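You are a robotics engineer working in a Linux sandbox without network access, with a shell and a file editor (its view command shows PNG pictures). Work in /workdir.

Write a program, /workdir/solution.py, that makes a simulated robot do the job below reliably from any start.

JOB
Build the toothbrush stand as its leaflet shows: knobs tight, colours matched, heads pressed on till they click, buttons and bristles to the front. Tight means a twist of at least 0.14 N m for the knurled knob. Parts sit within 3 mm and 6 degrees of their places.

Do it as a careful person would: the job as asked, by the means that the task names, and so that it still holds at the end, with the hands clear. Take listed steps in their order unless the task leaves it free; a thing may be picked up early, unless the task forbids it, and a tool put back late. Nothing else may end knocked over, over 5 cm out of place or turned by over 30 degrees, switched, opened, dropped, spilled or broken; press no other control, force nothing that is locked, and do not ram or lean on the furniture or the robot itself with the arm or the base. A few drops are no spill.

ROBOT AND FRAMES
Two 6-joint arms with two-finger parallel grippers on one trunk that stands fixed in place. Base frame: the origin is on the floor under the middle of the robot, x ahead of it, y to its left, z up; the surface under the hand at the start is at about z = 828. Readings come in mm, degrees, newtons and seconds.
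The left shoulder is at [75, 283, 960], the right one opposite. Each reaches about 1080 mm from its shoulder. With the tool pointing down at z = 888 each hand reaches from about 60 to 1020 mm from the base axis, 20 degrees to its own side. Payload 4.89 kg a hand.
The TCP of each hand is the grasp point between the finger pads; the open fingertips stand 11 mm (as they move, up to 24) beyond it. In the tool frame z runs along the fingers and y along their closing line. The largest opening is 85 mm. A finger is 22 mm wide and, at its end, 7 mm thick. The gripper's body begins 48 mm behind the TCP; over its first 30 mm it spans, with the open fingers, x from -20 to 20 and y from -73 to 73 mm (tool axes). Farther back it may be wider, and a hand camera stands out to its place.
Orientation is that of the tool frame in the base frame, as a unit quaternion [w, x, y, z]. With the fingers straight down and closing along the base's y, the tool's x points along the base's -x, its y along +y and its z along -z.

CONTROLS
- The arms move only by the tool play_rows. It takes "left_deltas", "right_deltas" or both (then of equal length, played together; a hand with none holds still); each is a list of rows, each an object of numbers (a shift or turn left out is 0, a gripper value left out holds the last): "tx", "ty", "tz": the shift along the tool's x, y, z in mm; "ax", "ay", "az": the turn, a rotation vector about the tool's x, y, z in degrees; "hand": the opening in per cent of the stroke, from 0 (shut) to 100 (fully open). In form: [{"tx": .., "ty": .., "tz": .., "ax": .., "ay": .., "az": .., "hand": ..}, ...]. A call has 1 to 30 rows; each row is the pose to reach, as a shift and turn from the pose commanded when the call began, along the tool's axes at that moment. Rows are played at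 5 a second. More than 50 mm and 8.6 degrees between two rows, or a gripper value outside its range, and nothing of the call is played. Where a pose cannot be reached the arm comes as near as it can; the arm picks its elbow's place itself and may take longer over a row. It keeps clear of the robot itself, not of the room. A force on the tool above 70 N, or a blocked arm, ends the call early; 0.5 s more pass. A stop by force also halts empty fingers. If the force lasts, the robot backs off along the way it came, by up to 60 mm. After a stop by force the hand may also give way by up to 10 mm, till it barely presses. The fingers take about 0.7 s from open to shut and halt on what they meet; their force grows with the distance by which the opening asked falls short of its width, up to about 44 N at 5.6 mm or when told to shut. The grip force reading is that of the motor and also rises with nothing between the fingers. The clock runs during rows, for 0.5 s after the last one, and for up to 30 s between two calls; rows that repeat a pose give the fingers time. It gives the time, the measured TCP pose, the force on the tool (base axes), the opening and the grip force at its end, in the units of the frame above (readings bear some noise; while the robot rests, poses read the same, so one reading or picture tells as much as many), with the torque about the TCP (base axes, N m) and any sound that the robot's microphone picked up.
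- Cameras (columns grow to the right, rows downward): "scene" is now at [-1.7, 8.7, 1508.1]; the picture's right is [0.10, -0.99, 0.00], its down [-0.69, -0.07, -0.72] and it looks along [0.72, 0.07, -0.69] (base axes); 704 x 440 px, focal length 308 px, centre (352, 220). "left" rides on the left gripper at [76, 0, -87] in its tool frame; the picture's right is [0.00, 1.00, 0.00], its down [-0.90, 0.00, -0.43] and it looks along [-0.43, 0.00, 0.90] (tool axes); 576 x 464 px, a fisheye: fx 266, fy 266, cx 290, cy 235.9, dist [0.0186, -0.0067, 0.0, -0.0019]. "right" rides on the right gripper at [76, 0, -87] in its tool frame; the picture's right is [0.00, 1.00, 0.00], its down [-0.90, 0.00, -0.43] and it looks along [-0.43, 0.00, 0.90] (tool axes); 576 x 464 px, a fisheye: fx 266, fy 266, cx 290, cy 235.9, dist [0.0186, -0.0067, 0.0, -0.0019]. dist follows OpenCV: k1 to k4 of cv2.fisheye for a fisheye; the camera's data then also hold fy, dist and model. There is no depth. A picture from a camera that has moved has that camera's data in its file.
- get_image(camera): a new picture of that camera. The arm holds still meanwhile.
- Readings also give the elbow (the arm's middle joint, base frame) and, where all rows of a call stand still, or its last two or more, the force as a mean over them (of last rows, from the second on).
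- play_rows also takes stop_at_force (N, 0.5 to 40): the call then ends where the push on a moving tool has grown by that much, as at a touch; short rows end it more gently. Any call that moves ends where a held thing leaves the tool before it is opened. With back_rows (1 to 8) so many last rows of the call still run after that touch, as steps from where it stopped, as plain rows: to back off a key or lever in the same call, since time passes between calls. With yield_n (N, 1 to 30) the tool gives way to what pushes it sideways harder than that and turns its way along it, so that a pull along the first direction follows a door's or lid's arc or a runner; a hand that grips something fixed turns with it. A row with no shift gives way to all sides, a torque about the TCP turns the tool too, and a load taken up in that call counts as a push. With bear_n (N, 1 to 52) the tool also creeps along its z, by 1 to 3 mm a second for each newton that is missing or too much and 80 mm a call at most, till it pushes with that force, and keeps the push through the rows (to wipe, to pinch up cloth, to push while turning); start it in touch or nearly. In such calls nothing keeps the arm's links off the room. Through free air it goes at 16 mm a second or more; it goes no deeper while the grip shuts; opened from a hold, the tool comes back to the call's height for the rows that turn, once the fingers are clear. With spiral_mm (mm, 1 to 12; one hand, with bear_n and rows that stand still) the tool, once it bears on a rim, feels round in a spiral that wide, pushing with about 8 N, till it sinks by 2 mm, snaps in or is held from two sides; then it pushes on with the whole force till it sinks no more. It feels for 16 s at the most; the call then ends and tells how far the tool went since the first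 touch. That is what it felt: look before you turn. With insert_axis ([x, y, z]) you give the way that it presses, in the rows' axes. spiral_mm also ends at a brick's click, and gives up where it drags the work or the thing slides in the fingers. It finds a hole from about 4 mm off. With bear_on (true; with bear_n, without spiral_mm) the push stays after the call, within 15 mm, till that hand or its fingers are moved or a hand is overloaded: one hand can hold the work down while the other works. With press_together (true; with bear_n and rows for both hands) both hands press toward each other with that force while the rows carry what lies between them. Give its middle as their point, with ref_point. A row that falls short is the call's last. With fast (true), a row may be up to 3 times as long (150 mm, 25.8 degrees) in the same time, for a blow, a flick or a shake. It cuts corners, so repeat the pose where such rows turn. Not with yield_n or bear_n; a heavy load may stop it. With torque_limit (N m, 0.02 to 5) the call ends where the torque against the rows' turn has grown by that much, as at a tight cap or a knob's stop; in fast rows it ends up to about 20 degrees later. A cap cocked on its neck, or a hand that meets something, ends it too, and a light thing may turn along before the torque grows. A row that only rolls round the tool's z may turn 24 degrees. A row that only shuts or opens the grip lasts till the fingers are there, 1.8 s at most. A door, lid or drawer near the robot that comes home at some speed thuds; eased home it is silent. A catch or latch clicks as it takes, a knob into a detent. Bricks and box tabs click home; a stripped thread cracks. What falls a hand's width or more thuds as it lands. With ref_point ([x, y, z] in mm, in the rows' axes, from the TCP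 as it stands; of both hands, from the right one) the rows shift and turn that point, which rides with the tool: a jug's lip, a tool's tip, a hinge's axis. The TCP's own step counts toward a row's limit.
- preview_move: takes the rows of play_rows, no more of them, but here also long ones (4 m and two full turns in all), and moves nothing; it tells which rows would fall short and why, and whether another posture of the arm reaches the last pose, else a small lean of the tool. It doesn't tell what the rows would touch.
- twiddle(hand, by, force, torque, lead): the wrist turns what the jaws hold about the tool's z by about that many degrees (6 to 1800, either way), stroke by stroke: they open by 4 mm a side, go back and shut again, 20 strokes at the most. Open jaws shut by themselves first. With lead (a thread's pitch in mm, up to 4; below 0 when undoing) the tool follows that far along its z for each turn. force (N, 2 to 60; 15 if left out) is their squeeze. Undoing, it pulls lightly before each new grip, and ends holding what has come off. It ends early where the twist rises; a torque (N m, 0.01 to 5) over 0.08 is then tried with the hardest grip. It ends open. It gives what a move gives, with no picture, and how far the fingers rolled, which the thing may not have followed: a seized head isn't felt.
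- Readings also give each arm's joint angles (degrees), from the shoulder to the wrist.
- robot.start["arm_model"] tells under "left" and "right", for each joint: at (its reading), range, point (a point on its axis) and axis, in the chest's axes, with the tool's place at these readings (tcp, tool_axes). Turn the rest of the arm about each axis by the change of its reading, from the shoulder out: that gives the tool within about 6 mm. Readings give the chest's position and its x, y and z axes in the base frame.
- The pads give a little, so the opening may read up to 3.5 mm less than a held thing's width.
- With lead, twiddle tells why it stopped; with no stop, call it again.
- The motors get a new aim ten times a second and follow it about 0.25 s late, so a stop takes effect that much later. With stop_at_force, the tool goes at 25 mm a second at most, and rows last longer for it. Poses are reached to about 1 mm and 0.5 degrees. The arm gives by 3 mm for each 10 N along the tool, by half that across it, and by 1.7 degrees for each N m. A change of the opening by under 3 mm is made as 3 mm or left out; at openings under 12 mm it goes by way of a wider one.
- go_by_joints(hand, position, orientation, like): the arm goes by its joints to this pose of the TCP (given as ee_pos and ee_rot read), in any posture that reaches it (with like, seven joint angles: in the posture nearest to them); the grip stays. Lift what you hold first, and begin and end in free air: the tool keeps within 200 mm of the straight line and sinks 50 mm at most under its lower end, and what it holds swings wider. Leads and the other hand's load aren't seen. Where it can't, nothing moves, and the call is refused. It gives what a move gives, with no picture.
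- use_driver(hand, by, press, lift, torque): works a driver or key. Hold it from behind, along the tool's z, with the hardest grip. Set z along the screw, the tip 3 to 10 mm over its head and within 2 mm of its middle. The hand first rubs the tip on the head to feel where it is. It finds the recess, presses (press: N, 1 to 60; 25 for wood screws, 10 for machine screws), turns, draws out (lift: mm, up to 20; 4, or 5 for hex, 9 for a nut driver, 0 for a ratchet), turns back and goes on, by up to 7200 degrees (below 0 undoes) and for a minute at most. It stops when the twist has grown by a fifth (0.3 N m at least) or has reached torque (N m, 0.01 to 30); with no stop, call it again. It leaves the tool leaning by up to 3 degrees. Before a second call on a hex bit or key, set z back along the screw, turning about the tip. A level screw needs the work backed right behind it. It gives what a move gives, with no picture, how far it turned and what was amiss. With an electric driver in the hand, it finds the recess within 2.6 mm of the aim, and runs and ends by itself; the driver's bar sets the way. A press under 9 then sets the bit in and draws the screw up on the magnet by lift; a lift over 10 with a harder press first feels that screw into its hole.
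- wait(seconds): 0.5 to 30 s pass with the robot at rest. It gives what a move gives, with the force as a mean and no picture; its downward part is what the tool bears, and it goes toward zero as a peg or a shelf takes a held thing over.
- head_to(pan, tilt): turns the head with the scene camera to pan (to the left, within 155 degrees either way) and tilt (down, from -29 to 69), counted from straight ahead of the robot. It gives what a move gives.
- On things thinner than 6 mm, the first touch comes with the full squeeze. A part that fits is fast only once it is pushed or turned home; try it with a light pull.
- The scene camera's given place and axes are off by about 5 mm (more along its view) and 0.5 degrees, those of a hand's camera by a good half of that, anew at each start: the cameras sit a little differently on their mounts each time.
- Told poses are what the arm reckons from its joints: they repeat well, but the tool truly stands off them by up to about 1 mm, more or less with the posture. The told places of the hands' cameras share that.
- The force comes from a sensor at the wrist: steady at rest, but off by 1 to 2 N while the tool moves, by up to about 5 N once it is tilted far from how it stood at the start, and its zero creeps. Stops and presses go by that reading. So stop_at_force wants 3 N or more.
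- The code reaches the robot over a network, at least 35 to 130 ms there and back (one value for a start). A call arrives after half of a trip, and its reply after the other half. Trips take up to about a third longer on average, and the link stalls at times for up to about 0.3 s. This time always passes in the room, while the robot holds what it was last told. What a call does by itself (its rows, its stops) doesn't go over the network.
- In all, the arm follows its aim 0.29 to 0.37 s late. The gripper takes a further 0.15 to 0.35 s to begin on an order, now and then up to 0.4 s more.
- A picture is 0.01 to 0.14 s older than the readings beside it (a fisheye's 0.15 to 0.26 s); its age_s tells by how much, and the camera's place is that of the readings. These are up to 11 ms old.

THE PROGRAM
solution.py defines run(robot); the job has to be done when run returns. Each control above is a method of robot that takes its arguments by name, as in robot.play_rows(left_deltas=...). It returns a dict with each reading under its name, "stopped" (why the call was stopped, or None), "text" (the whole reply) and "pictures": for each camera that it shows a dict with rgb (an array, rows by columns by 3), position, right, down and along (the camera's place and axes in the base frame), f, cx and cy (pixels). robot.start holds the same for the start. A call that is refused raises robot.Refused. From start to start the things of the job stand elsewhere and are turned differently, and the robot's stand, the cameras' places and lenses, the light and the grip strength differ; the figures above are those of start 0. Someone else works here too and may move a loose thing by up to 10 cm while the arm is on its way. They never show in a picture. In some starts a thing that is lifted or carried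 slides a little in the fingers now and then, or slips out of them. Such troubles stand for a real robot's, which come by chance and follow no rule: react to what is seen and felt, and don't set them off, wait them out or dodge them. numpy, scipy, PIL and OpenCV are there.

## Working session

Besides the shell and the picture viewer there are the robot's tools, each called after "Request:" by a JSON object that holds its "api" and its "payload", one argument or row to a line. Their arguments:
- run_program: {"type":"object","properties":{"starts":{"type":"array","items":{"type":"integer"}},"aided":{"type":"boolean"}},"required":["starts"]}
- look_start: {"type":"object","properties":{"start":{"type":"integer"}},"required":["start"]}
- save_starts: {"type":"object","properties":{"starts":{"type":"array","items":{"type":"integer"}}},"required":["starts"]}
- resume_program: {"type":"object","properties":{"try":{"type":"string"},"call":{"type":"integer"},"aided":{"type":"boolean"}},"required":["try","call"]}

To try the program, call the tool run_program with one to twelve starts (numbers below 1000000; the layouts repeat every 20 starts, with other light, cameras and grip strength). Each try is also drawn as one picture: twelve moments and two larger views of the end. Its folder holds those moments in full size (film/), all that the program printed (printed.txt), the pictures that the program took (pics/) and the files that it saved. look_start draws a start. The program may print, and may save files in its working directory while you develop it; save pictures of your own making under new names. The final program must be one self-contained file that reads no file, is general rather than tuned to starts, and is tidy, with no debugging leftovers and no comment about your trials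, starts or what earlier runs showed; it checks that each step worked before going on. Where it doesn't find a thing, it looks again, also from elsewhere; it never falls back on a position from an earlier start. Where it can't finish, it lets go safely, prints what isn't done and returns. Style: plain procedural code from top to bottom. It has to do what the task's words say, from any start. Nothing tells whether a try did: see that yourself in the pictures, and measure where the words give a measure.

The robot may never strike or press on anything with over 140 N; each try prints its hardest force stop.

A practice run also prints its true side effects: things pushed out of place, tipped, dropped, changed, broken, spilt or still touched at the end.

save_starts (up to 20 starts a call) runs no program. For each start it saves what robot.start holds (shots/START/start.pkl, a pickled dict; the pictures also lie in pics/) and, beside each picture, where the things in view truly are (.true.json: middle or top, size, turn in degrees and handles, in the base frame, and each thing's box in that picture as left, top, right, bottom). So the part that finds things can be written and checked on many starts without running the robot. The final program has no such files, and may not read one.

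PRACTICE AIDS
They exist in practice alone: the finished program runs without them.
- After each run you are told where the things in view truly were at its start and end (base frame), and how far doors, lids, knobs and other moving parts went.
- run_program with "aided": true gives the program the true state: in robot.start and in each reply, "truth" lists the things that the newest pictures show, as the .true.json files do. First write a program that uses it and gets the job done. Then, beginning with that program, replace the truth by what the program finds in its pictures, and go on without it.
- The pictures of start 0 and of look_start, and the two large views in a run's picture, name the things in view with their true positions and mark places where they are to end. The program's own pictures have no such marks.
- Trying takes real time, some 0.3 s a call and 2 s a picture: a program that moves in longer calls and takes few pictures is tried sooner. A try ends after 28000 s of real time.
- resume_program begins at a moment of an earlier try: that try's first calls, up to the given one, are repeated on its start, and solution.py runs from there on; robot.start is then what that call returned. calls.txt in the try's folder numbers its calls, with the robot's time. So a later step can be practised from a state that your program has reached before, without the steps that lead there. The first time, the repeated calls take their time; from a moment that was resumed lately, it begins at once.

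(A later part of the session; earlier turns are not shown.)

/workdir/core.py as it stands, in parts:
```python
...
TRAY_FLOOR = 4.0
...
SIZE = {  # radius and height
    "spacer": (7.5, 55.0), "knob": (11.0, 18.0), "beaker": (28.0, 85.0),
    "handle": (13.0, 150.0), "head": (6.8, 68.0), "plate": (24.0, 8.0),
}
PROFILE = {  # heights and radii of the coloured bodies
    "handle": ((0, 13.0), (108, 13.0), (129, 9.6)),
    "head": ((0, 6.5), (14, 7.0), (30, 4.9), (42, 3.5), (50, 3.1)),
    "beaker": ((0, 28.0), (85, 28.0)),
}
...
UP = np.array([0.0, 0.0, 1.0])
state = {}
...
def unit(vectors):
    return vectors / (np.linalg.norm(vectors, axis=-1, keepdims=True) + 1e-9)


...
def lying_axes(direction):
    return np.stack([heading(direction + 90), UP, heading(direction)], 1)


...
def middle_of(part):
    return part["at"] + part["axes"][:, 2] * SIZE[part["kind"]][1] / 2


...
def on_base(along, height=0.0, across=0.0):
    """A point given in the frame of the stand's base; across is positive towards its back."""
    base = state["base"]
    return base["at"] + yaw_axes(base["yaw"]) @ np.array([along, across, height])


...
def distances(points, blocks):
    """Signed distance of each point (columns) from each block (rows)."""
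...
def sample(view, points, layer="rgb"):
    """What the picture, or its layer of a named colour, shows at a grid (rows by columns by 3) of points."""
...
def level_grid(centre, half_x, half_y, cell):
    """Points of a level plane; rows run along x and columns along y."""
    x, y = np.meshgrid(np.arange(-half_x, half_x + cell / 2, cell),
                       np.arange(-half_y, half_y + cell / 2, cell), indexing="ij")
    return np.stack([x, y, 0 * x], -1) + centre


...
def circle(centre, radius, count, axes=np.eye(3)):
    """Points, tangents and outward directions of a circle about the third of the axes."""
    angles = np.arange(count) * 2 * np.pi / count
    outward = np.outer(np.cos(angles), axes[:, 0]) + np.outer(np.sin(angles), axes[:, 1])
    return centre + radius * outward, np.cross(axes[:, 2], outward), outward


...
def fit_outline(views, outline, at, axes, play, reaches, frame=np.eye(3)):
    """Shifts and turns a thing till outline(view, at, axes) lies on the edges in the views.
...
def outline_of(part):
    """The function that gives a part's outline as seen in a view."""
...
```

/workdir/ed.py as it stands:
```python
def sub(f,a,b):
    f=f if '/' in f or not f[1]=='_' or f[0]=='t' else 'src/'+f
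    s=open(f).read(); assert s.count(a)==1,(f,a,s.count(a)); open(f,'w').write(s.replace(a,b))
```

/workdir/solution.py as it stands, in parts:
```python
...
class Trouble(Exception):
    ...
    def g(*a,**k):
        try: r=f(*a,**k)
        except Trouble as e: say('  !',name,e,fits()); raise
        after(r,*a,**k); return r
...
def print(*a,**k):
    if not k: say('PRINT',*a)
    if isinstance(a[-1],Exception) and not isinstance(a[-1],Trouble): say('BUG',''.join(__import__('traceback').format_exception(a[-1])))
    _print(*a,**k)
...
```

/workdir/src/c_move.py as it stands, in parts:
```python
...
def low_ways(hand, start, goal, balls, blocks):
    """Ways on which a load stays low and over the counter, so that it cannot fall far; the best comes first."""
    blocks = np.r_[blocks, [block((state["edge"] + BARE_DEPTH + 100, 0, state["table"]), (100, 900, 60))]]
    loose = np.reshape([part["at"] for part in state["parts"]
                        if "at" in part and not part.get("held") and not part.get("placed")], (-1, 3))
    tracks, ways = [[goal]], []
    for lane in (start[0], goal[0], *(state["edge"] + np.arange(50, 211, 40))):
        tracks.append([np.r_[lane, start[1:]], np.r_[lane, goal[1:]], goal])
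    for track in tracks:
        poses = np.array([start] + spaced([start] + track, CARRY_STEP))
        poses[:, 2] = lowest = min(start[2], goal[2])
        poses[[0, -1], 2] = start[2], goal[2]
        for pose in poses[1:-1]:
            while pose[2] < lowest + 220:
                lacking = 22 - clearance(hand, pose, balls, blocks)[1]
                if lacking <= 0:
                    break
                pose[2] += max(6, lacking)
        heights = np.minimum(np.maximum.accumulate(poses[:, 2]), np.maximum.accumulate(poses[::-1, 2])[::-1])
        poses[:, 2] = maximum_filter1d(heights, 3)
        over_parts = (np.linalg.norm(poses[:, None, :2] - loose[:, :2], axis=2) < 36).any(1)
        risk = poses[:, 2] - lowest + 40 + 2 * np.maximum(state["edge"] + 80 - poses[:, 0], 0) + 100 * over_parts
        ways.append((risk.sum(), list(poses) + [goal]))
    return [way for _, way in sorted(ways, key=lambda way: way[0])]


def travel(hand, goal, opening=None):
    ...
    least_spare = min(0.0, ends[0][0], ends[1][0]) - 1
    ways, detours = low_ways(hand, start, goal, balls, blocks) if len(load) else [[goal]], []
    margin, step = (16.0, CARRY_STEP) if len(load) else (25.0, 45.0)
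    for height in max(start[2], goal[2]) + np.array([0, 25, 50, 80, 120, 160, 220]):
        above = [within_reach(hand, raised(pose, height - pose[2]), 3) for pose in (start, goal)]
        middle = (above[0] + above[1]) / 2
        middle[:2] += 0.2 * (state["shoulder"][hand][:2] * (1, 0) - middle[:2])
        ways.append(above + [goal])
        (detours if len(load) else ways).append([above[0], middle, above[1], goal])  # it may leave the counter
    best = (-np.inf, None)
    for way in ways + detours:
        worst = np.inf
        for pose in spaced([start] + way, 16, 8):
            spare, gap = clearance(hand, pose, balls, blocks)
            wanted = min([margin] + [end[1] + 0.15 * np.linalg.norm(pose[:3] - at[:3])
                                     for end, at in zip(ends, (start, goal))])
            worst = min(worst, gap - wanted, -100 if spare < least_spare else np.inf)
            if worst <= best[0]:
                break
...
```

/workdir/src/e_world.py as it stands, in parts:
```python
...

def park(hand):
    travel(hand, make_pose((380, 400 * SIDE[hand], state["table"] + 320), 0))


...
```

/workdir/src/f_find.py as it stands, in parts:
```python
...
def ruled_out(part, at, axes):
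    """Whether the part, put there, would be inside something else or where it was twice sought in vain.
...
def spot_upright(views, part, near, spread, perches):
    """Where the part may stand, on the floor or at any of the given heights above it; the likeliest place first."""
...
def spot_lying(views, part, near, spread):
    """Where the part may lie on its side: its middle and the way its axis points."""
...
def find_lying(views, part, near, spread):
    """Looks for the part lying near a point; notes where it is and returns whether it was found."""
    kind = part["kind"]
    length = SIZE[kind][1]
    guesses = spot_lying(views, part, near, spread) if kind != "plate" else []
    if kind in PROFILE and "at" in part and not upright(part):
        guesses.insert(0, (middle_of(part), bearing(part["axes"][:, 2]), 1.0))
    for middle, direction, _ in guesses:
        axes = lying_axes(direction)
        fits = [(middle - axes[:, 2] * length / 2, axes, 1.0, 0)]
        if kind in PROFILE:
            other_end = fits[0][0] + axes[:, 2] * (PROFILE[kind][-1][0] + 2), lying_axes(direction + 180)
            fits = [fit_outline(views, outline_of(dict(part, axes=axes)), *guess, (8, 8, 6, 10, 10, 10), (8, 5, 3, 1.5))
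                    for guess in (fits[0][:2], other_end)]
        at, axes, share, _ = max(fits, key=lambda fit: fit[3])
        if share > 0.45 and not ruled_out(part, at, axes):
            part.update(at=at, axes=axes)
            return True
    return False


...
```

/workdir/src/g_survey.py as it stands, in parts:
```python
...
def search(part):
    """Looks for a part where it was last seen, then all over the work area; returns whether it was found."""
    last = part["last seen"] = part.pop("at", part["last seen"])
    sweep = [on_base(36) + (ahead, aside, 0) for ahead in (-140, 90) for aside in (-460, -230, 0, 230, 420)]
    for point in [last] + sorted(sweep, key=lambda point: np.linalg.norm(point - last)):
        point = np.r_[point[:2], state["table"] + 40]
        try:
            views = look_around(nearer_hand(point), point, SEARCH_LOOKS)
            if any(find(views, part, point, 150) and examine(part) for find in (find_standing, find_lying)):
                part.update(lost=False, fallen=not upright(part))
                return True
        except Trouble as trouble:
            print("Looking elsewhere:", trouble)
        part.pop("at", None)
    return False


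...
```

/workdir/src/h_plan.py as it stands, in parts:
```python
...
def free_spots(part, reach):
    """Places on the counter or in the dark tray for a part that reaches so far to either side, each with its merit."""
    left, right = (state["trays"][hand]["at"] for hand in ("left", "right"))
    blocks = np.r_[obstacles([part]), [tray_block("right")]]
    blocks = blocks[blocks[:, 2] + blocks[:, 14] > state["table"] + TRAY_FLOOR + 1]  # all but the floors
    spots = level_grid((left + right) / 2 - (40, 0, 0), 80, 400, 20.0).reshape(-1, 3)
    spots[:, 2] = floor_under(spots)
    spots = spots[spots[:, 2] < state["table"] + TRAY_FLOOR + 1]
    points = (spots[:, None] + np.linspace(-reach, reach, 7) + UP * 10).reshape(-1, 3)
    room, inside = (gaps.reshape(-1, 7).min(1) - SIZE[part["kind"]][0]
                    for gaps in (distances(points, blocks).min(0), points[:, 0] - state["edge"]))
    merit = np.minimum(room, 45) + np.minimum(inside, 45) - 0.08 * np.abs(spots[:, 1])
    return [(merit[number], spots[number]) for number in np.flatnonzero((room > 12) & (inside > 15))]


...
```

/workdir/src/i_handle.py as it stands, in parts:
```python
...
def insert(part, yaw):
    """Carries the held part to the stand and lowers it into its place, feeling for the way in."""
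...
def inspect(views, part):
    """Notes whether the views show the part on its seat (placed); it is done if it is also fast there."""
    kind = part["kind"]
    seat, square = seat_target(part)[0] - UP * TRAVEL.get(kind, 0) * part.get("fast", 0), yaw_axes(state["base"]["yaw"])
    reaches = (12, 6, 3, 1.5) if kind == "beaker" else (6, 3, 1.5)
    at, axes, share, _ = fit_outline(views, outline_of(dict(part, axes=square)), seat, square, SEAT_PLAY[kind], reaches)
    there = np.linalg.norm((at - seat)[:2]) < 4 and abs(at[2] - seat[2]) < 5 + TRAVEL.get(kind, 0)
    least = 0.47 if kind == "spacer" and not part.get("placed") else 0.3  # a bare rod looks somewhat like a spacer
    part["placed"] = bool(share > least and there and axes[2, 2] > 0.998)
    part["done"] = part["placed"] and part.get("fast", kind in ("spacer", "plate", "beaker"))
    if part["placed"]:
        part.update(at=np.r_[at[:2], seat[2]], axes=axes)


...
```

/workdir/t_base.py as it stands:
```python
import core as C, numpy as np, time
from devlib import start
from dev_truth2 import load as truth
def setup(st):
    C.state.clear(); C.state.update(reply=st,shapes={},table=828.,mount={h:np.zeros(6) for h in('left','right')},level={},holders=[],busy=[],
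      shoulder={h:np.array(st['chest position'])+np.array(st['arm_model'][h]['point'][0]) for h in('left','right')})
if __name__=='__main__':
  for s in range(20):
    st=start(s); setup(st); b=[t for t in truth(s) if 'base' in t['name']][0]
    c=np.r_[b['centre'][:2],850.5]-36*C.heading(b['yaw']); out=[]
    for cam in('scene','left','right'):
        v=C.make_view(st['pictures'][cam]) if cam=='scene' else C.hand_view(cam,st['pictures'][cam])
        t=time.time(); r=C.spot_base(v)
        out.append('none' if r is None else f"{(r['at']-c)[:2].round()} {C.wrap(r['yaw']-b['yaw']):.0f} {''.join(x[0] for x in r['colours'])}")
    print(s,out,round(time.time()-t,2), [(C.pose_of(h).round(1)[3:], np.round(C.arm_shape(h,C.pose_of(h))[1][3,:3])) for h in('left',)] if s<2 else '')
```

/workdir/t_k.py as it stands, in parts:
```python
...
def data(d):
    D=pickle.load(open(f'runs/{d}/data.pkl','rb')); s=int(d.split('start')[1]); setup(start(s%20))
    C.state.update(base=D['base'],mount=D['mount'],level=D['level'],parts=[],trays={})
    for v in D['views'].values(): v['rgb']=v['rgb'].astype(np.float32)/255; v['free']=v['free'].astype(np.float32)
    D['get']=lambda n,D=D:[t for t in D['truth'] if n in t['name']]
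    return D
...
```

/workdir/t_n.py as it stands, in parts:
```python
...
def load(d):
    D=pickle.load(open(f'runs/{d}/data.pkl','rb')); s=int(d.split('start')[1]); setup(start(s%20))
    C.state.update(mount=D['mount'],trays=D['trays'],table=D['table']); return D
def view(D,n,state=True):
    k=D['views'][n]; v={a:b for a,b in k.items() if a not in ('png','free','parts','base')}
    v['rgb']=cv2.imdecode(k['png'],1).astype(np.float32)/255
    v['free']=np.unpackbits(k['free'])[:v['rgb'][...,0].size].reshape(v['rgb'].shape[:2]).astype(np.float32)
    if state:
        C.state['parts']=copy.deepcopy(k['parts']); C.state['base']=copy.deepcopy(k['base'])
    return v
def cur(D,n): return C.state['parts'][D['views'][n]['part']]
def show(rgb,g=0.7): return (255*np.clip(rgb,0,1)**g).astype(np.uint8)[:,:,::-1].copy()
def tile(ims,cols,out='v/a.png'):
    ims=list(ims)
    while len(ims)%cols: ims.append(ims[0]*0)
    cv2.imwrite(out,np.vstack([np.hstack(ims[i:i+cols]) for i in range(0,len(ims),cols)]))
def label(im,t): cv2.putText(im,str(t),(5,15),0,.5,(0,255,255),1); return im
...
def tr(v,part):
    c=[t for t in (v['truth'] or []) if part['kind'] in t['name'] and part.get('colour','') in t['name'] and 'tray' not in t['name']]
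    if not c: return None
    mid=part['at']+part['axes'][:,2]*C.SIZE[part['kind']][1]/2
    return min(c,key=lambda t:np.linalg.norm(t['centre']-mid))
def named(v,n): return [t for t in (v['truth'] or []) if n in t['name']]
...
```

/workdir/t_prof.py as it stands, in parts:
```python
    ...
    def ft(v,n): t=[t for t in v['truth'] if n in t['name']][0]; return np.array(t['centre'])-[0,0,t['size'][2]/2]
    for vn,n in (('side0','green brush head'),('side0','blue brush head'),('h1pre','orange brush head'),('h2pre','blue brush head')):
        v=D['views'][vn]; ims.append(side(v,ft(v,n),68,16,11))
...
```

```bash
cd /workdir && python3 - <<'EOF'
from ed import sub
sub('c_move.py','''    loose = np.reshape([part["at"] for part in state["parts"]
                        if "at" in part and not part.get("held") and not part.get("placed")], (-1, 3))
''','')
sub('c_move.py','''np.arange(50, 211, 40)''','''np.arange(50, 236, 30)''')
sub('c_move.py','''        over_parts = (np.linalg.norm(poses[:, None, :2] - loose[:, :2], axis=2) < 36).any(1)
        risk = poses[:, 2] - lowest + 40 + 2 * np.maximum(state["edge"] + 80 - poses[:, 0], 0) + 100 * over_parts
''','''        uneven = room_at(poses[:, :3] * (1, 1, 0) + UP * state["table"], blocks) < 18
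        risk = poses[:, 2] - lowest + 30 + 2 * np.maximum(state["edge"] + 80 - poses[:, 0], 0) + 100 * uneven
''')
sub('c_move.py','''    """Ways on which a load stays low and over the counter, so that it cannot fall far; the best comes first."""''',
'''    """Ways on which a load stays low and over flat ground, so that a fall does little harm; the best comes first."""''')
sub('e_world.py','''def park(hand):''','''def room_at(points, blocks):
    """How far points on the floor are from whatever stands up from it."""
    standing = blocks[blocks[:, 2] + blocks[:, 14] > state["table"] + TRAY_FLOOR + 1]
    return distances(points + UP * 12, standing).min(0)


def park(hand):''')
sub('h_plan.py','''    blocks = blocks[blocks[:, 2] + blocks[:, 14] > state["table"] + TRAY_FLOOR + 1]  # all but the floors
''','')
sub('h_plan.py','''np.linspace(-reach, reach, 7) + UP * 10).reshape''','''np.linspace(-reach, reach, 7)).reshape''')
sub('h_plan.py','''(distances(points, blocks).min(0), points[:, 0]''','''(room_at(points, blocks), points[:, 0]''')
sub('c_move.py','''  # it may leave the counter
''','''  # it may leave the counter
        detours.append([above[0], *(np.array(above) * (1, 1, 1, 1, 0)), above[1], goal])  # it turns untilted
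''')
sub('g_survey.py','''    for point in [last] + sorted(sweep, key=lambda point: np.linalg.norm(point - last)):
''','''    points = [last] + sorted(sweep, key=lambda point: np.linalg.norm(point - last))
    points.insert(3, last)
    for point in points:
''')
sub('i_handle.py','''    least = 0.47 if kind == "spacer" and not part.get("placed") else 0.3  # a bare rod looks somewhat like a spacer
''','''    least = 0.47 if kind in ("spacer", "knob") and not part.get("placed") else 0.3  # a bare rod looks a little like them
''')
sub('f_find.py','''        at, axes, share, _ = max(fits, key=lambda fit: fit[3])
        if share > 0.45 and not ruled_out(part, at, axes):
            part.update(at=at, axes=axes)
            return True
    return False
''','''        found.append(max(fits, key=lambda fit: fit[3]))
    found = [fit for fit in found if fit[2] > 0.45 and not ruled_out(part, *fit[:2])]
    if found:
        at, axes, _, _ = max(found, key=lambda fit: fit[2])
        part.update(at=at, axes=axes)
    return bool(found)
''')
sub('f_find.py','''    length = SIZE[kind][1]
    guesses = spot_lying''','''    length, found = SIZE[kind][1], []
    guesses = spot_lying''')
EOF
./build.sh z_none.py; cat > t_y.py <<'EOF'
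from t_n import *
import re,glob,os
D=load('028_start125'); C.state.update(edge=612,holders=[])
for ns in ((113,114,115),(116,117,118)):
    vs=[view(D,n) for n in ns]; p=cur(D,ns[-1]); p.pop('at',0); near=np.r_[p['last seen'][:2],868]
    print([(g[0].round(),g[1],round(g[2],2)) for g in C.spot_lying(vs,p,near,150)], C.find_lying(vs,p,near,150),p.get('at'))
ims=[label(cv2.resize(show(view(D,n)['rgb']),(480,386)),n) for n in (113,114,115)]; tile(ims,3)
for d in sorted(glob.glob('runs/0[12]*/data.pkl')):
    d=d.split('/')[1]
    if d<'016': continue
    D=load(d); V=D['views']; n=0; C.state.update(edge=9999,holders=[])
    while n<len(V):
        if V[n]['tag']=='look_around/examine' and V[n]['parts'][V[n]['part'] or 0]['kind']=='knob':
            m=n
            while m<len(V) and V[m]['tag']==V[n]['tag']: m+=1
            vs=[view(D,i) for i in range(n,m)]; p=cur(D,m-1); t=tr(vs[-1],p); mid=C.middle_of(p); n=m
            if t is None or np.linalg.norm(t['centre']-mid)>12: continue
            sh=max([C.fit_outline(vs,C.outline_of(p),a,x,(8,8,4,0,0,0),(3,1.5))[2] for a,x in C.spot_upright(vs,p,mid,25,(0,7,14))]+[0])
            print(d,'tilt',t['tilt'],'upright share',round(sh,2),'lying',[(round(np.linalg.norm((g[0]-t['centre'])[:2])),round(float(g[2]),2)) for g in C.spot_lying(vs,p,mid,25)])
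        else: n+=1
EOF
python3 t_y.py
```

```text
[(array([787., 271., 834.]), 12.0, np.float32(0.73)), (array([691.,  79., 834.]), 84.0, np.float32(0.7)), (array([775.,  97., 920.]), 312.0, np.float32(0.7))] False None
[(array([783., 269., 834.]), 12.0, np.float32(0.75)), (array([697.,  -7., 834.]), 276.0, np.float32(0.73)), (array([781., 117., 920.]), 354.0, np.float32(0.73))] True [695.9181714  -21.0004393  827.96315098]
024_start102 tilt 0 upright share 0.73 lying []
024_start106 tilt 0 upright share 0.61 lying []
027_start118 tilt 0 upright share 0.66 lying []
028_start122 tilt 86 upright share 0.46 lying []
028_start122 tilt 86 upright share 0.46 lying []
028_start122 tilt 86 upright share 0.41 lying []
028_start125 tilt 0 upright share 0.46 lying [(35, 0.13)]
```

View /workdir/v/a.png

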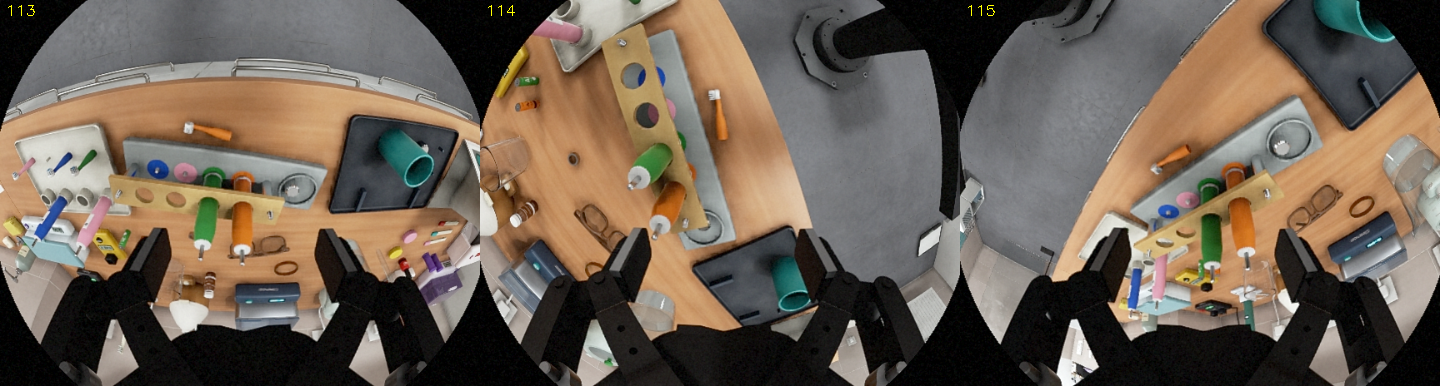

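```bash
cd /workdir && cat > t_y.py <<'EOF'
from t_n import *
D=load('028_start125'); C.state.update(edge=612,holders=[])
vs=[view(D,n) for n in (113,114,115)]; p=cur(D,115); p.pop('at',0)
g=C.level_grid(np.array([692,62,834.5]),35,55,.25)[::-1,::-1]
ims=[show(C.sample(v,g)) for v in vs]+[np.repeat(255*C.sample(v,g,'orange')[...,None],3,2).astype(np.uint8) for v in vs]; tile(ims,3)
for v in vs:
    print([cv2.cvtColor(np.clip(C.sample(v,np.array([[q]])),0,1),cv2.COLOR_RGB2HSV)[0,0].round(2).tolist() for q in ((698,82,836.),(694,68,836.),(670,62,828.),(708,62,828.))])
ax=C.lying_axes(84); a=np.array([691,79,834.8])-34*ax[:,2]
for gs in ((a,ax),(a+52*ax[:,2],C.lying_axes(264))):
    f=C.fit_outline(vs,C.outline_of(dict(p,axes=ax)),*gs,(8,8,6,10,10,10),(8,5,3,1.5)); print(f[0].round(),f[1][:,2].round(2),f[2:])
print([t for t in named(vs[0],'orange brush head')])
EOF
python3 t_y.py | cut -c1-260
```

```text
[[25.010000228881836, 0.8999999761581421, 0.75], [23.1200008392334, 0.8899999856948853, 0.6800000071525574], [23.329999923706055, 0.6800000071525574, 0.5299999713897705], [20.399999618530273, 0.75, 0.27000001072883606]]
[[22.389999389648438, 0.9200000166893005, 0.6800000071525574], [23.899999618530273, 0.8999999761581421, 0.699999988079071], [25.31999969482422, 0.6000000238418579, 0.6299999952316284], [22.979999542236328, 0.6899999976158142, 0.28999999165534973]]
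[[22.65999984741211, 0.8799999952316284, 0.7300000190734863], [22.799999237060547, 0.8100000023841858, 0.75], [23.15999984741211, 0.6399999856948853, 0.5699999928474426], [22.770000457763672, 0.7900000214576721, 0.23000000417232513]]
[686.  38. 830.] [ 0.14  0.96 -0.26] (np.float64(0.43352601156069365), 75)
[697. 101. 828.] [-0.17 -0.95 -0.26] (np.float64(0.3390804597701149), 59)
[{'name': 'orange brush head', 'centre': [692.0, 62.0, 835.0], 'size': [14.0, 17.0, 68.0], 'yaw': 72.0, 'tilt': 90, 'foot_top_z': [828.0, 842.0]}]
```

View /workdir/v/a.png

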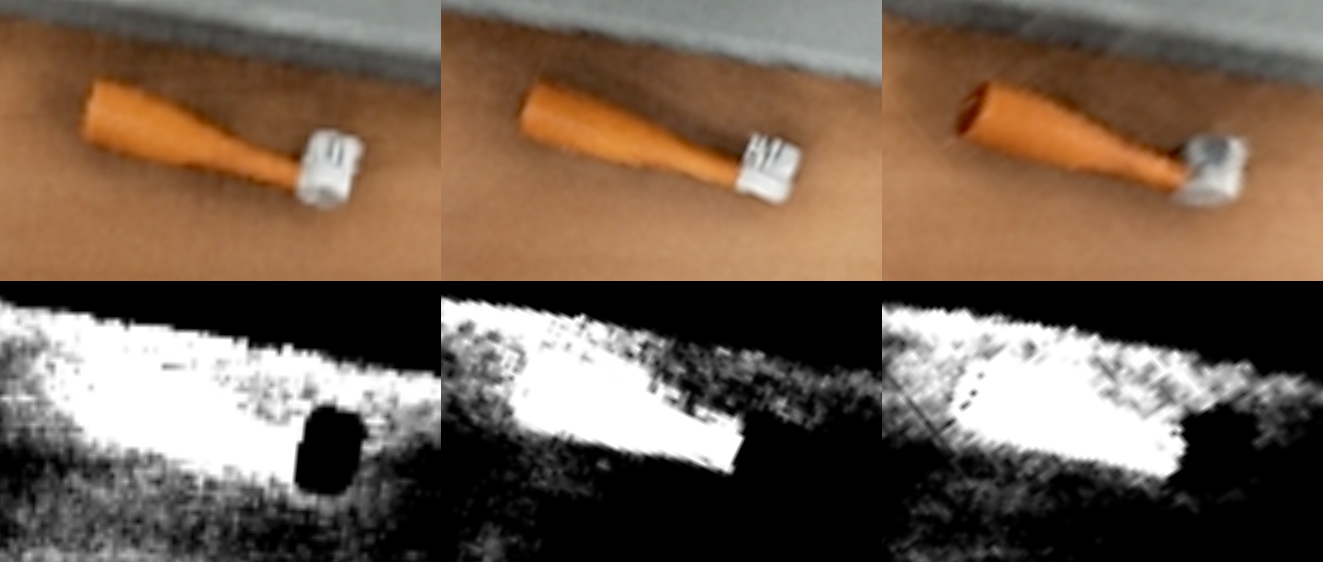

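```bash
cd /workdir && cat > t_y.py <<'EOF'
from t_n import *
import glob
O=[];W=[]
def hsv(v,P):
    P=np.array(P)[None]; ok=C.sample(v,P,'free')[0]>.5
    return cv2.cvtColor(np.clip(C.sample(v,P),1e-3,1),cv2.COLOR_RGB2HSV)[0][ok]
for d in sorted(glob.glob('runs/0[12]*/data.pkl')):
    d=d.split('/')[1]
    if d<'016': continue
    D=load(d); V=D['views']
    if len(V)<24: continue
    view(D,23); parts=C.state['parts']; b=C.state['base']
    for n in (9,10,11):
        v=view(D,n,False)
        for p in parts:
            if p.get('colour')=='orange' and 'at' in p:
                for h in ((60,75,110,120) if p['kind']=='handle' else (8,14,20,26)):
                    c=p['at']+h*C.UP; a=C.unit(np.cross(C.UP,c-v['place'])); r=np.interp(h,*np.array(C.PROFILE[p['kind']]).T)
                    O.append(hsv(v,[c+k*r*a for k in (-.7,-.4,.4,.7)]))
    for n in (0,3,4,12,15,16):
        v=view(D,n,False); W.append(hsv(v,[C.on_base(al,-22.5,s*ac) for al in range(-110,190,15) for ac in (50,56,65,80) for s in (-1,1)]))
im=np.full((500,1000,3),255,np.uint8)
for k,(X,col) in enumerate(((W,(200,80,0)),(O,(0,0,255)))):
    X=np.concatenate(X); X=X[np.abs(X[:,0]-20)<16]
    for h,s,v in X: im[min(499,int(500-500*s)),min(999,int(1000*v))]=col; k and cv2.circle(im,(int(1000*v),int(500-500*s)),1,col,-1)
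for s in (.6,.7,.8,.9): cv2.line(im,(0,int(500-500*s)),(999,int(500-500*s)),(0,0,0),1); cv2.putText(im,str(s),(2,int(498-500*s)),0,.4,(0,0,0))
for v in (.2,.4,.6,.8): cv2.line(im,(int(1000*v),0),(int(1000*v),499),(150,150,150),1)
cv2.imwrite('v/a.png',im[:330])
EOF
python3 t_y.py
```

```text
(no output)
```

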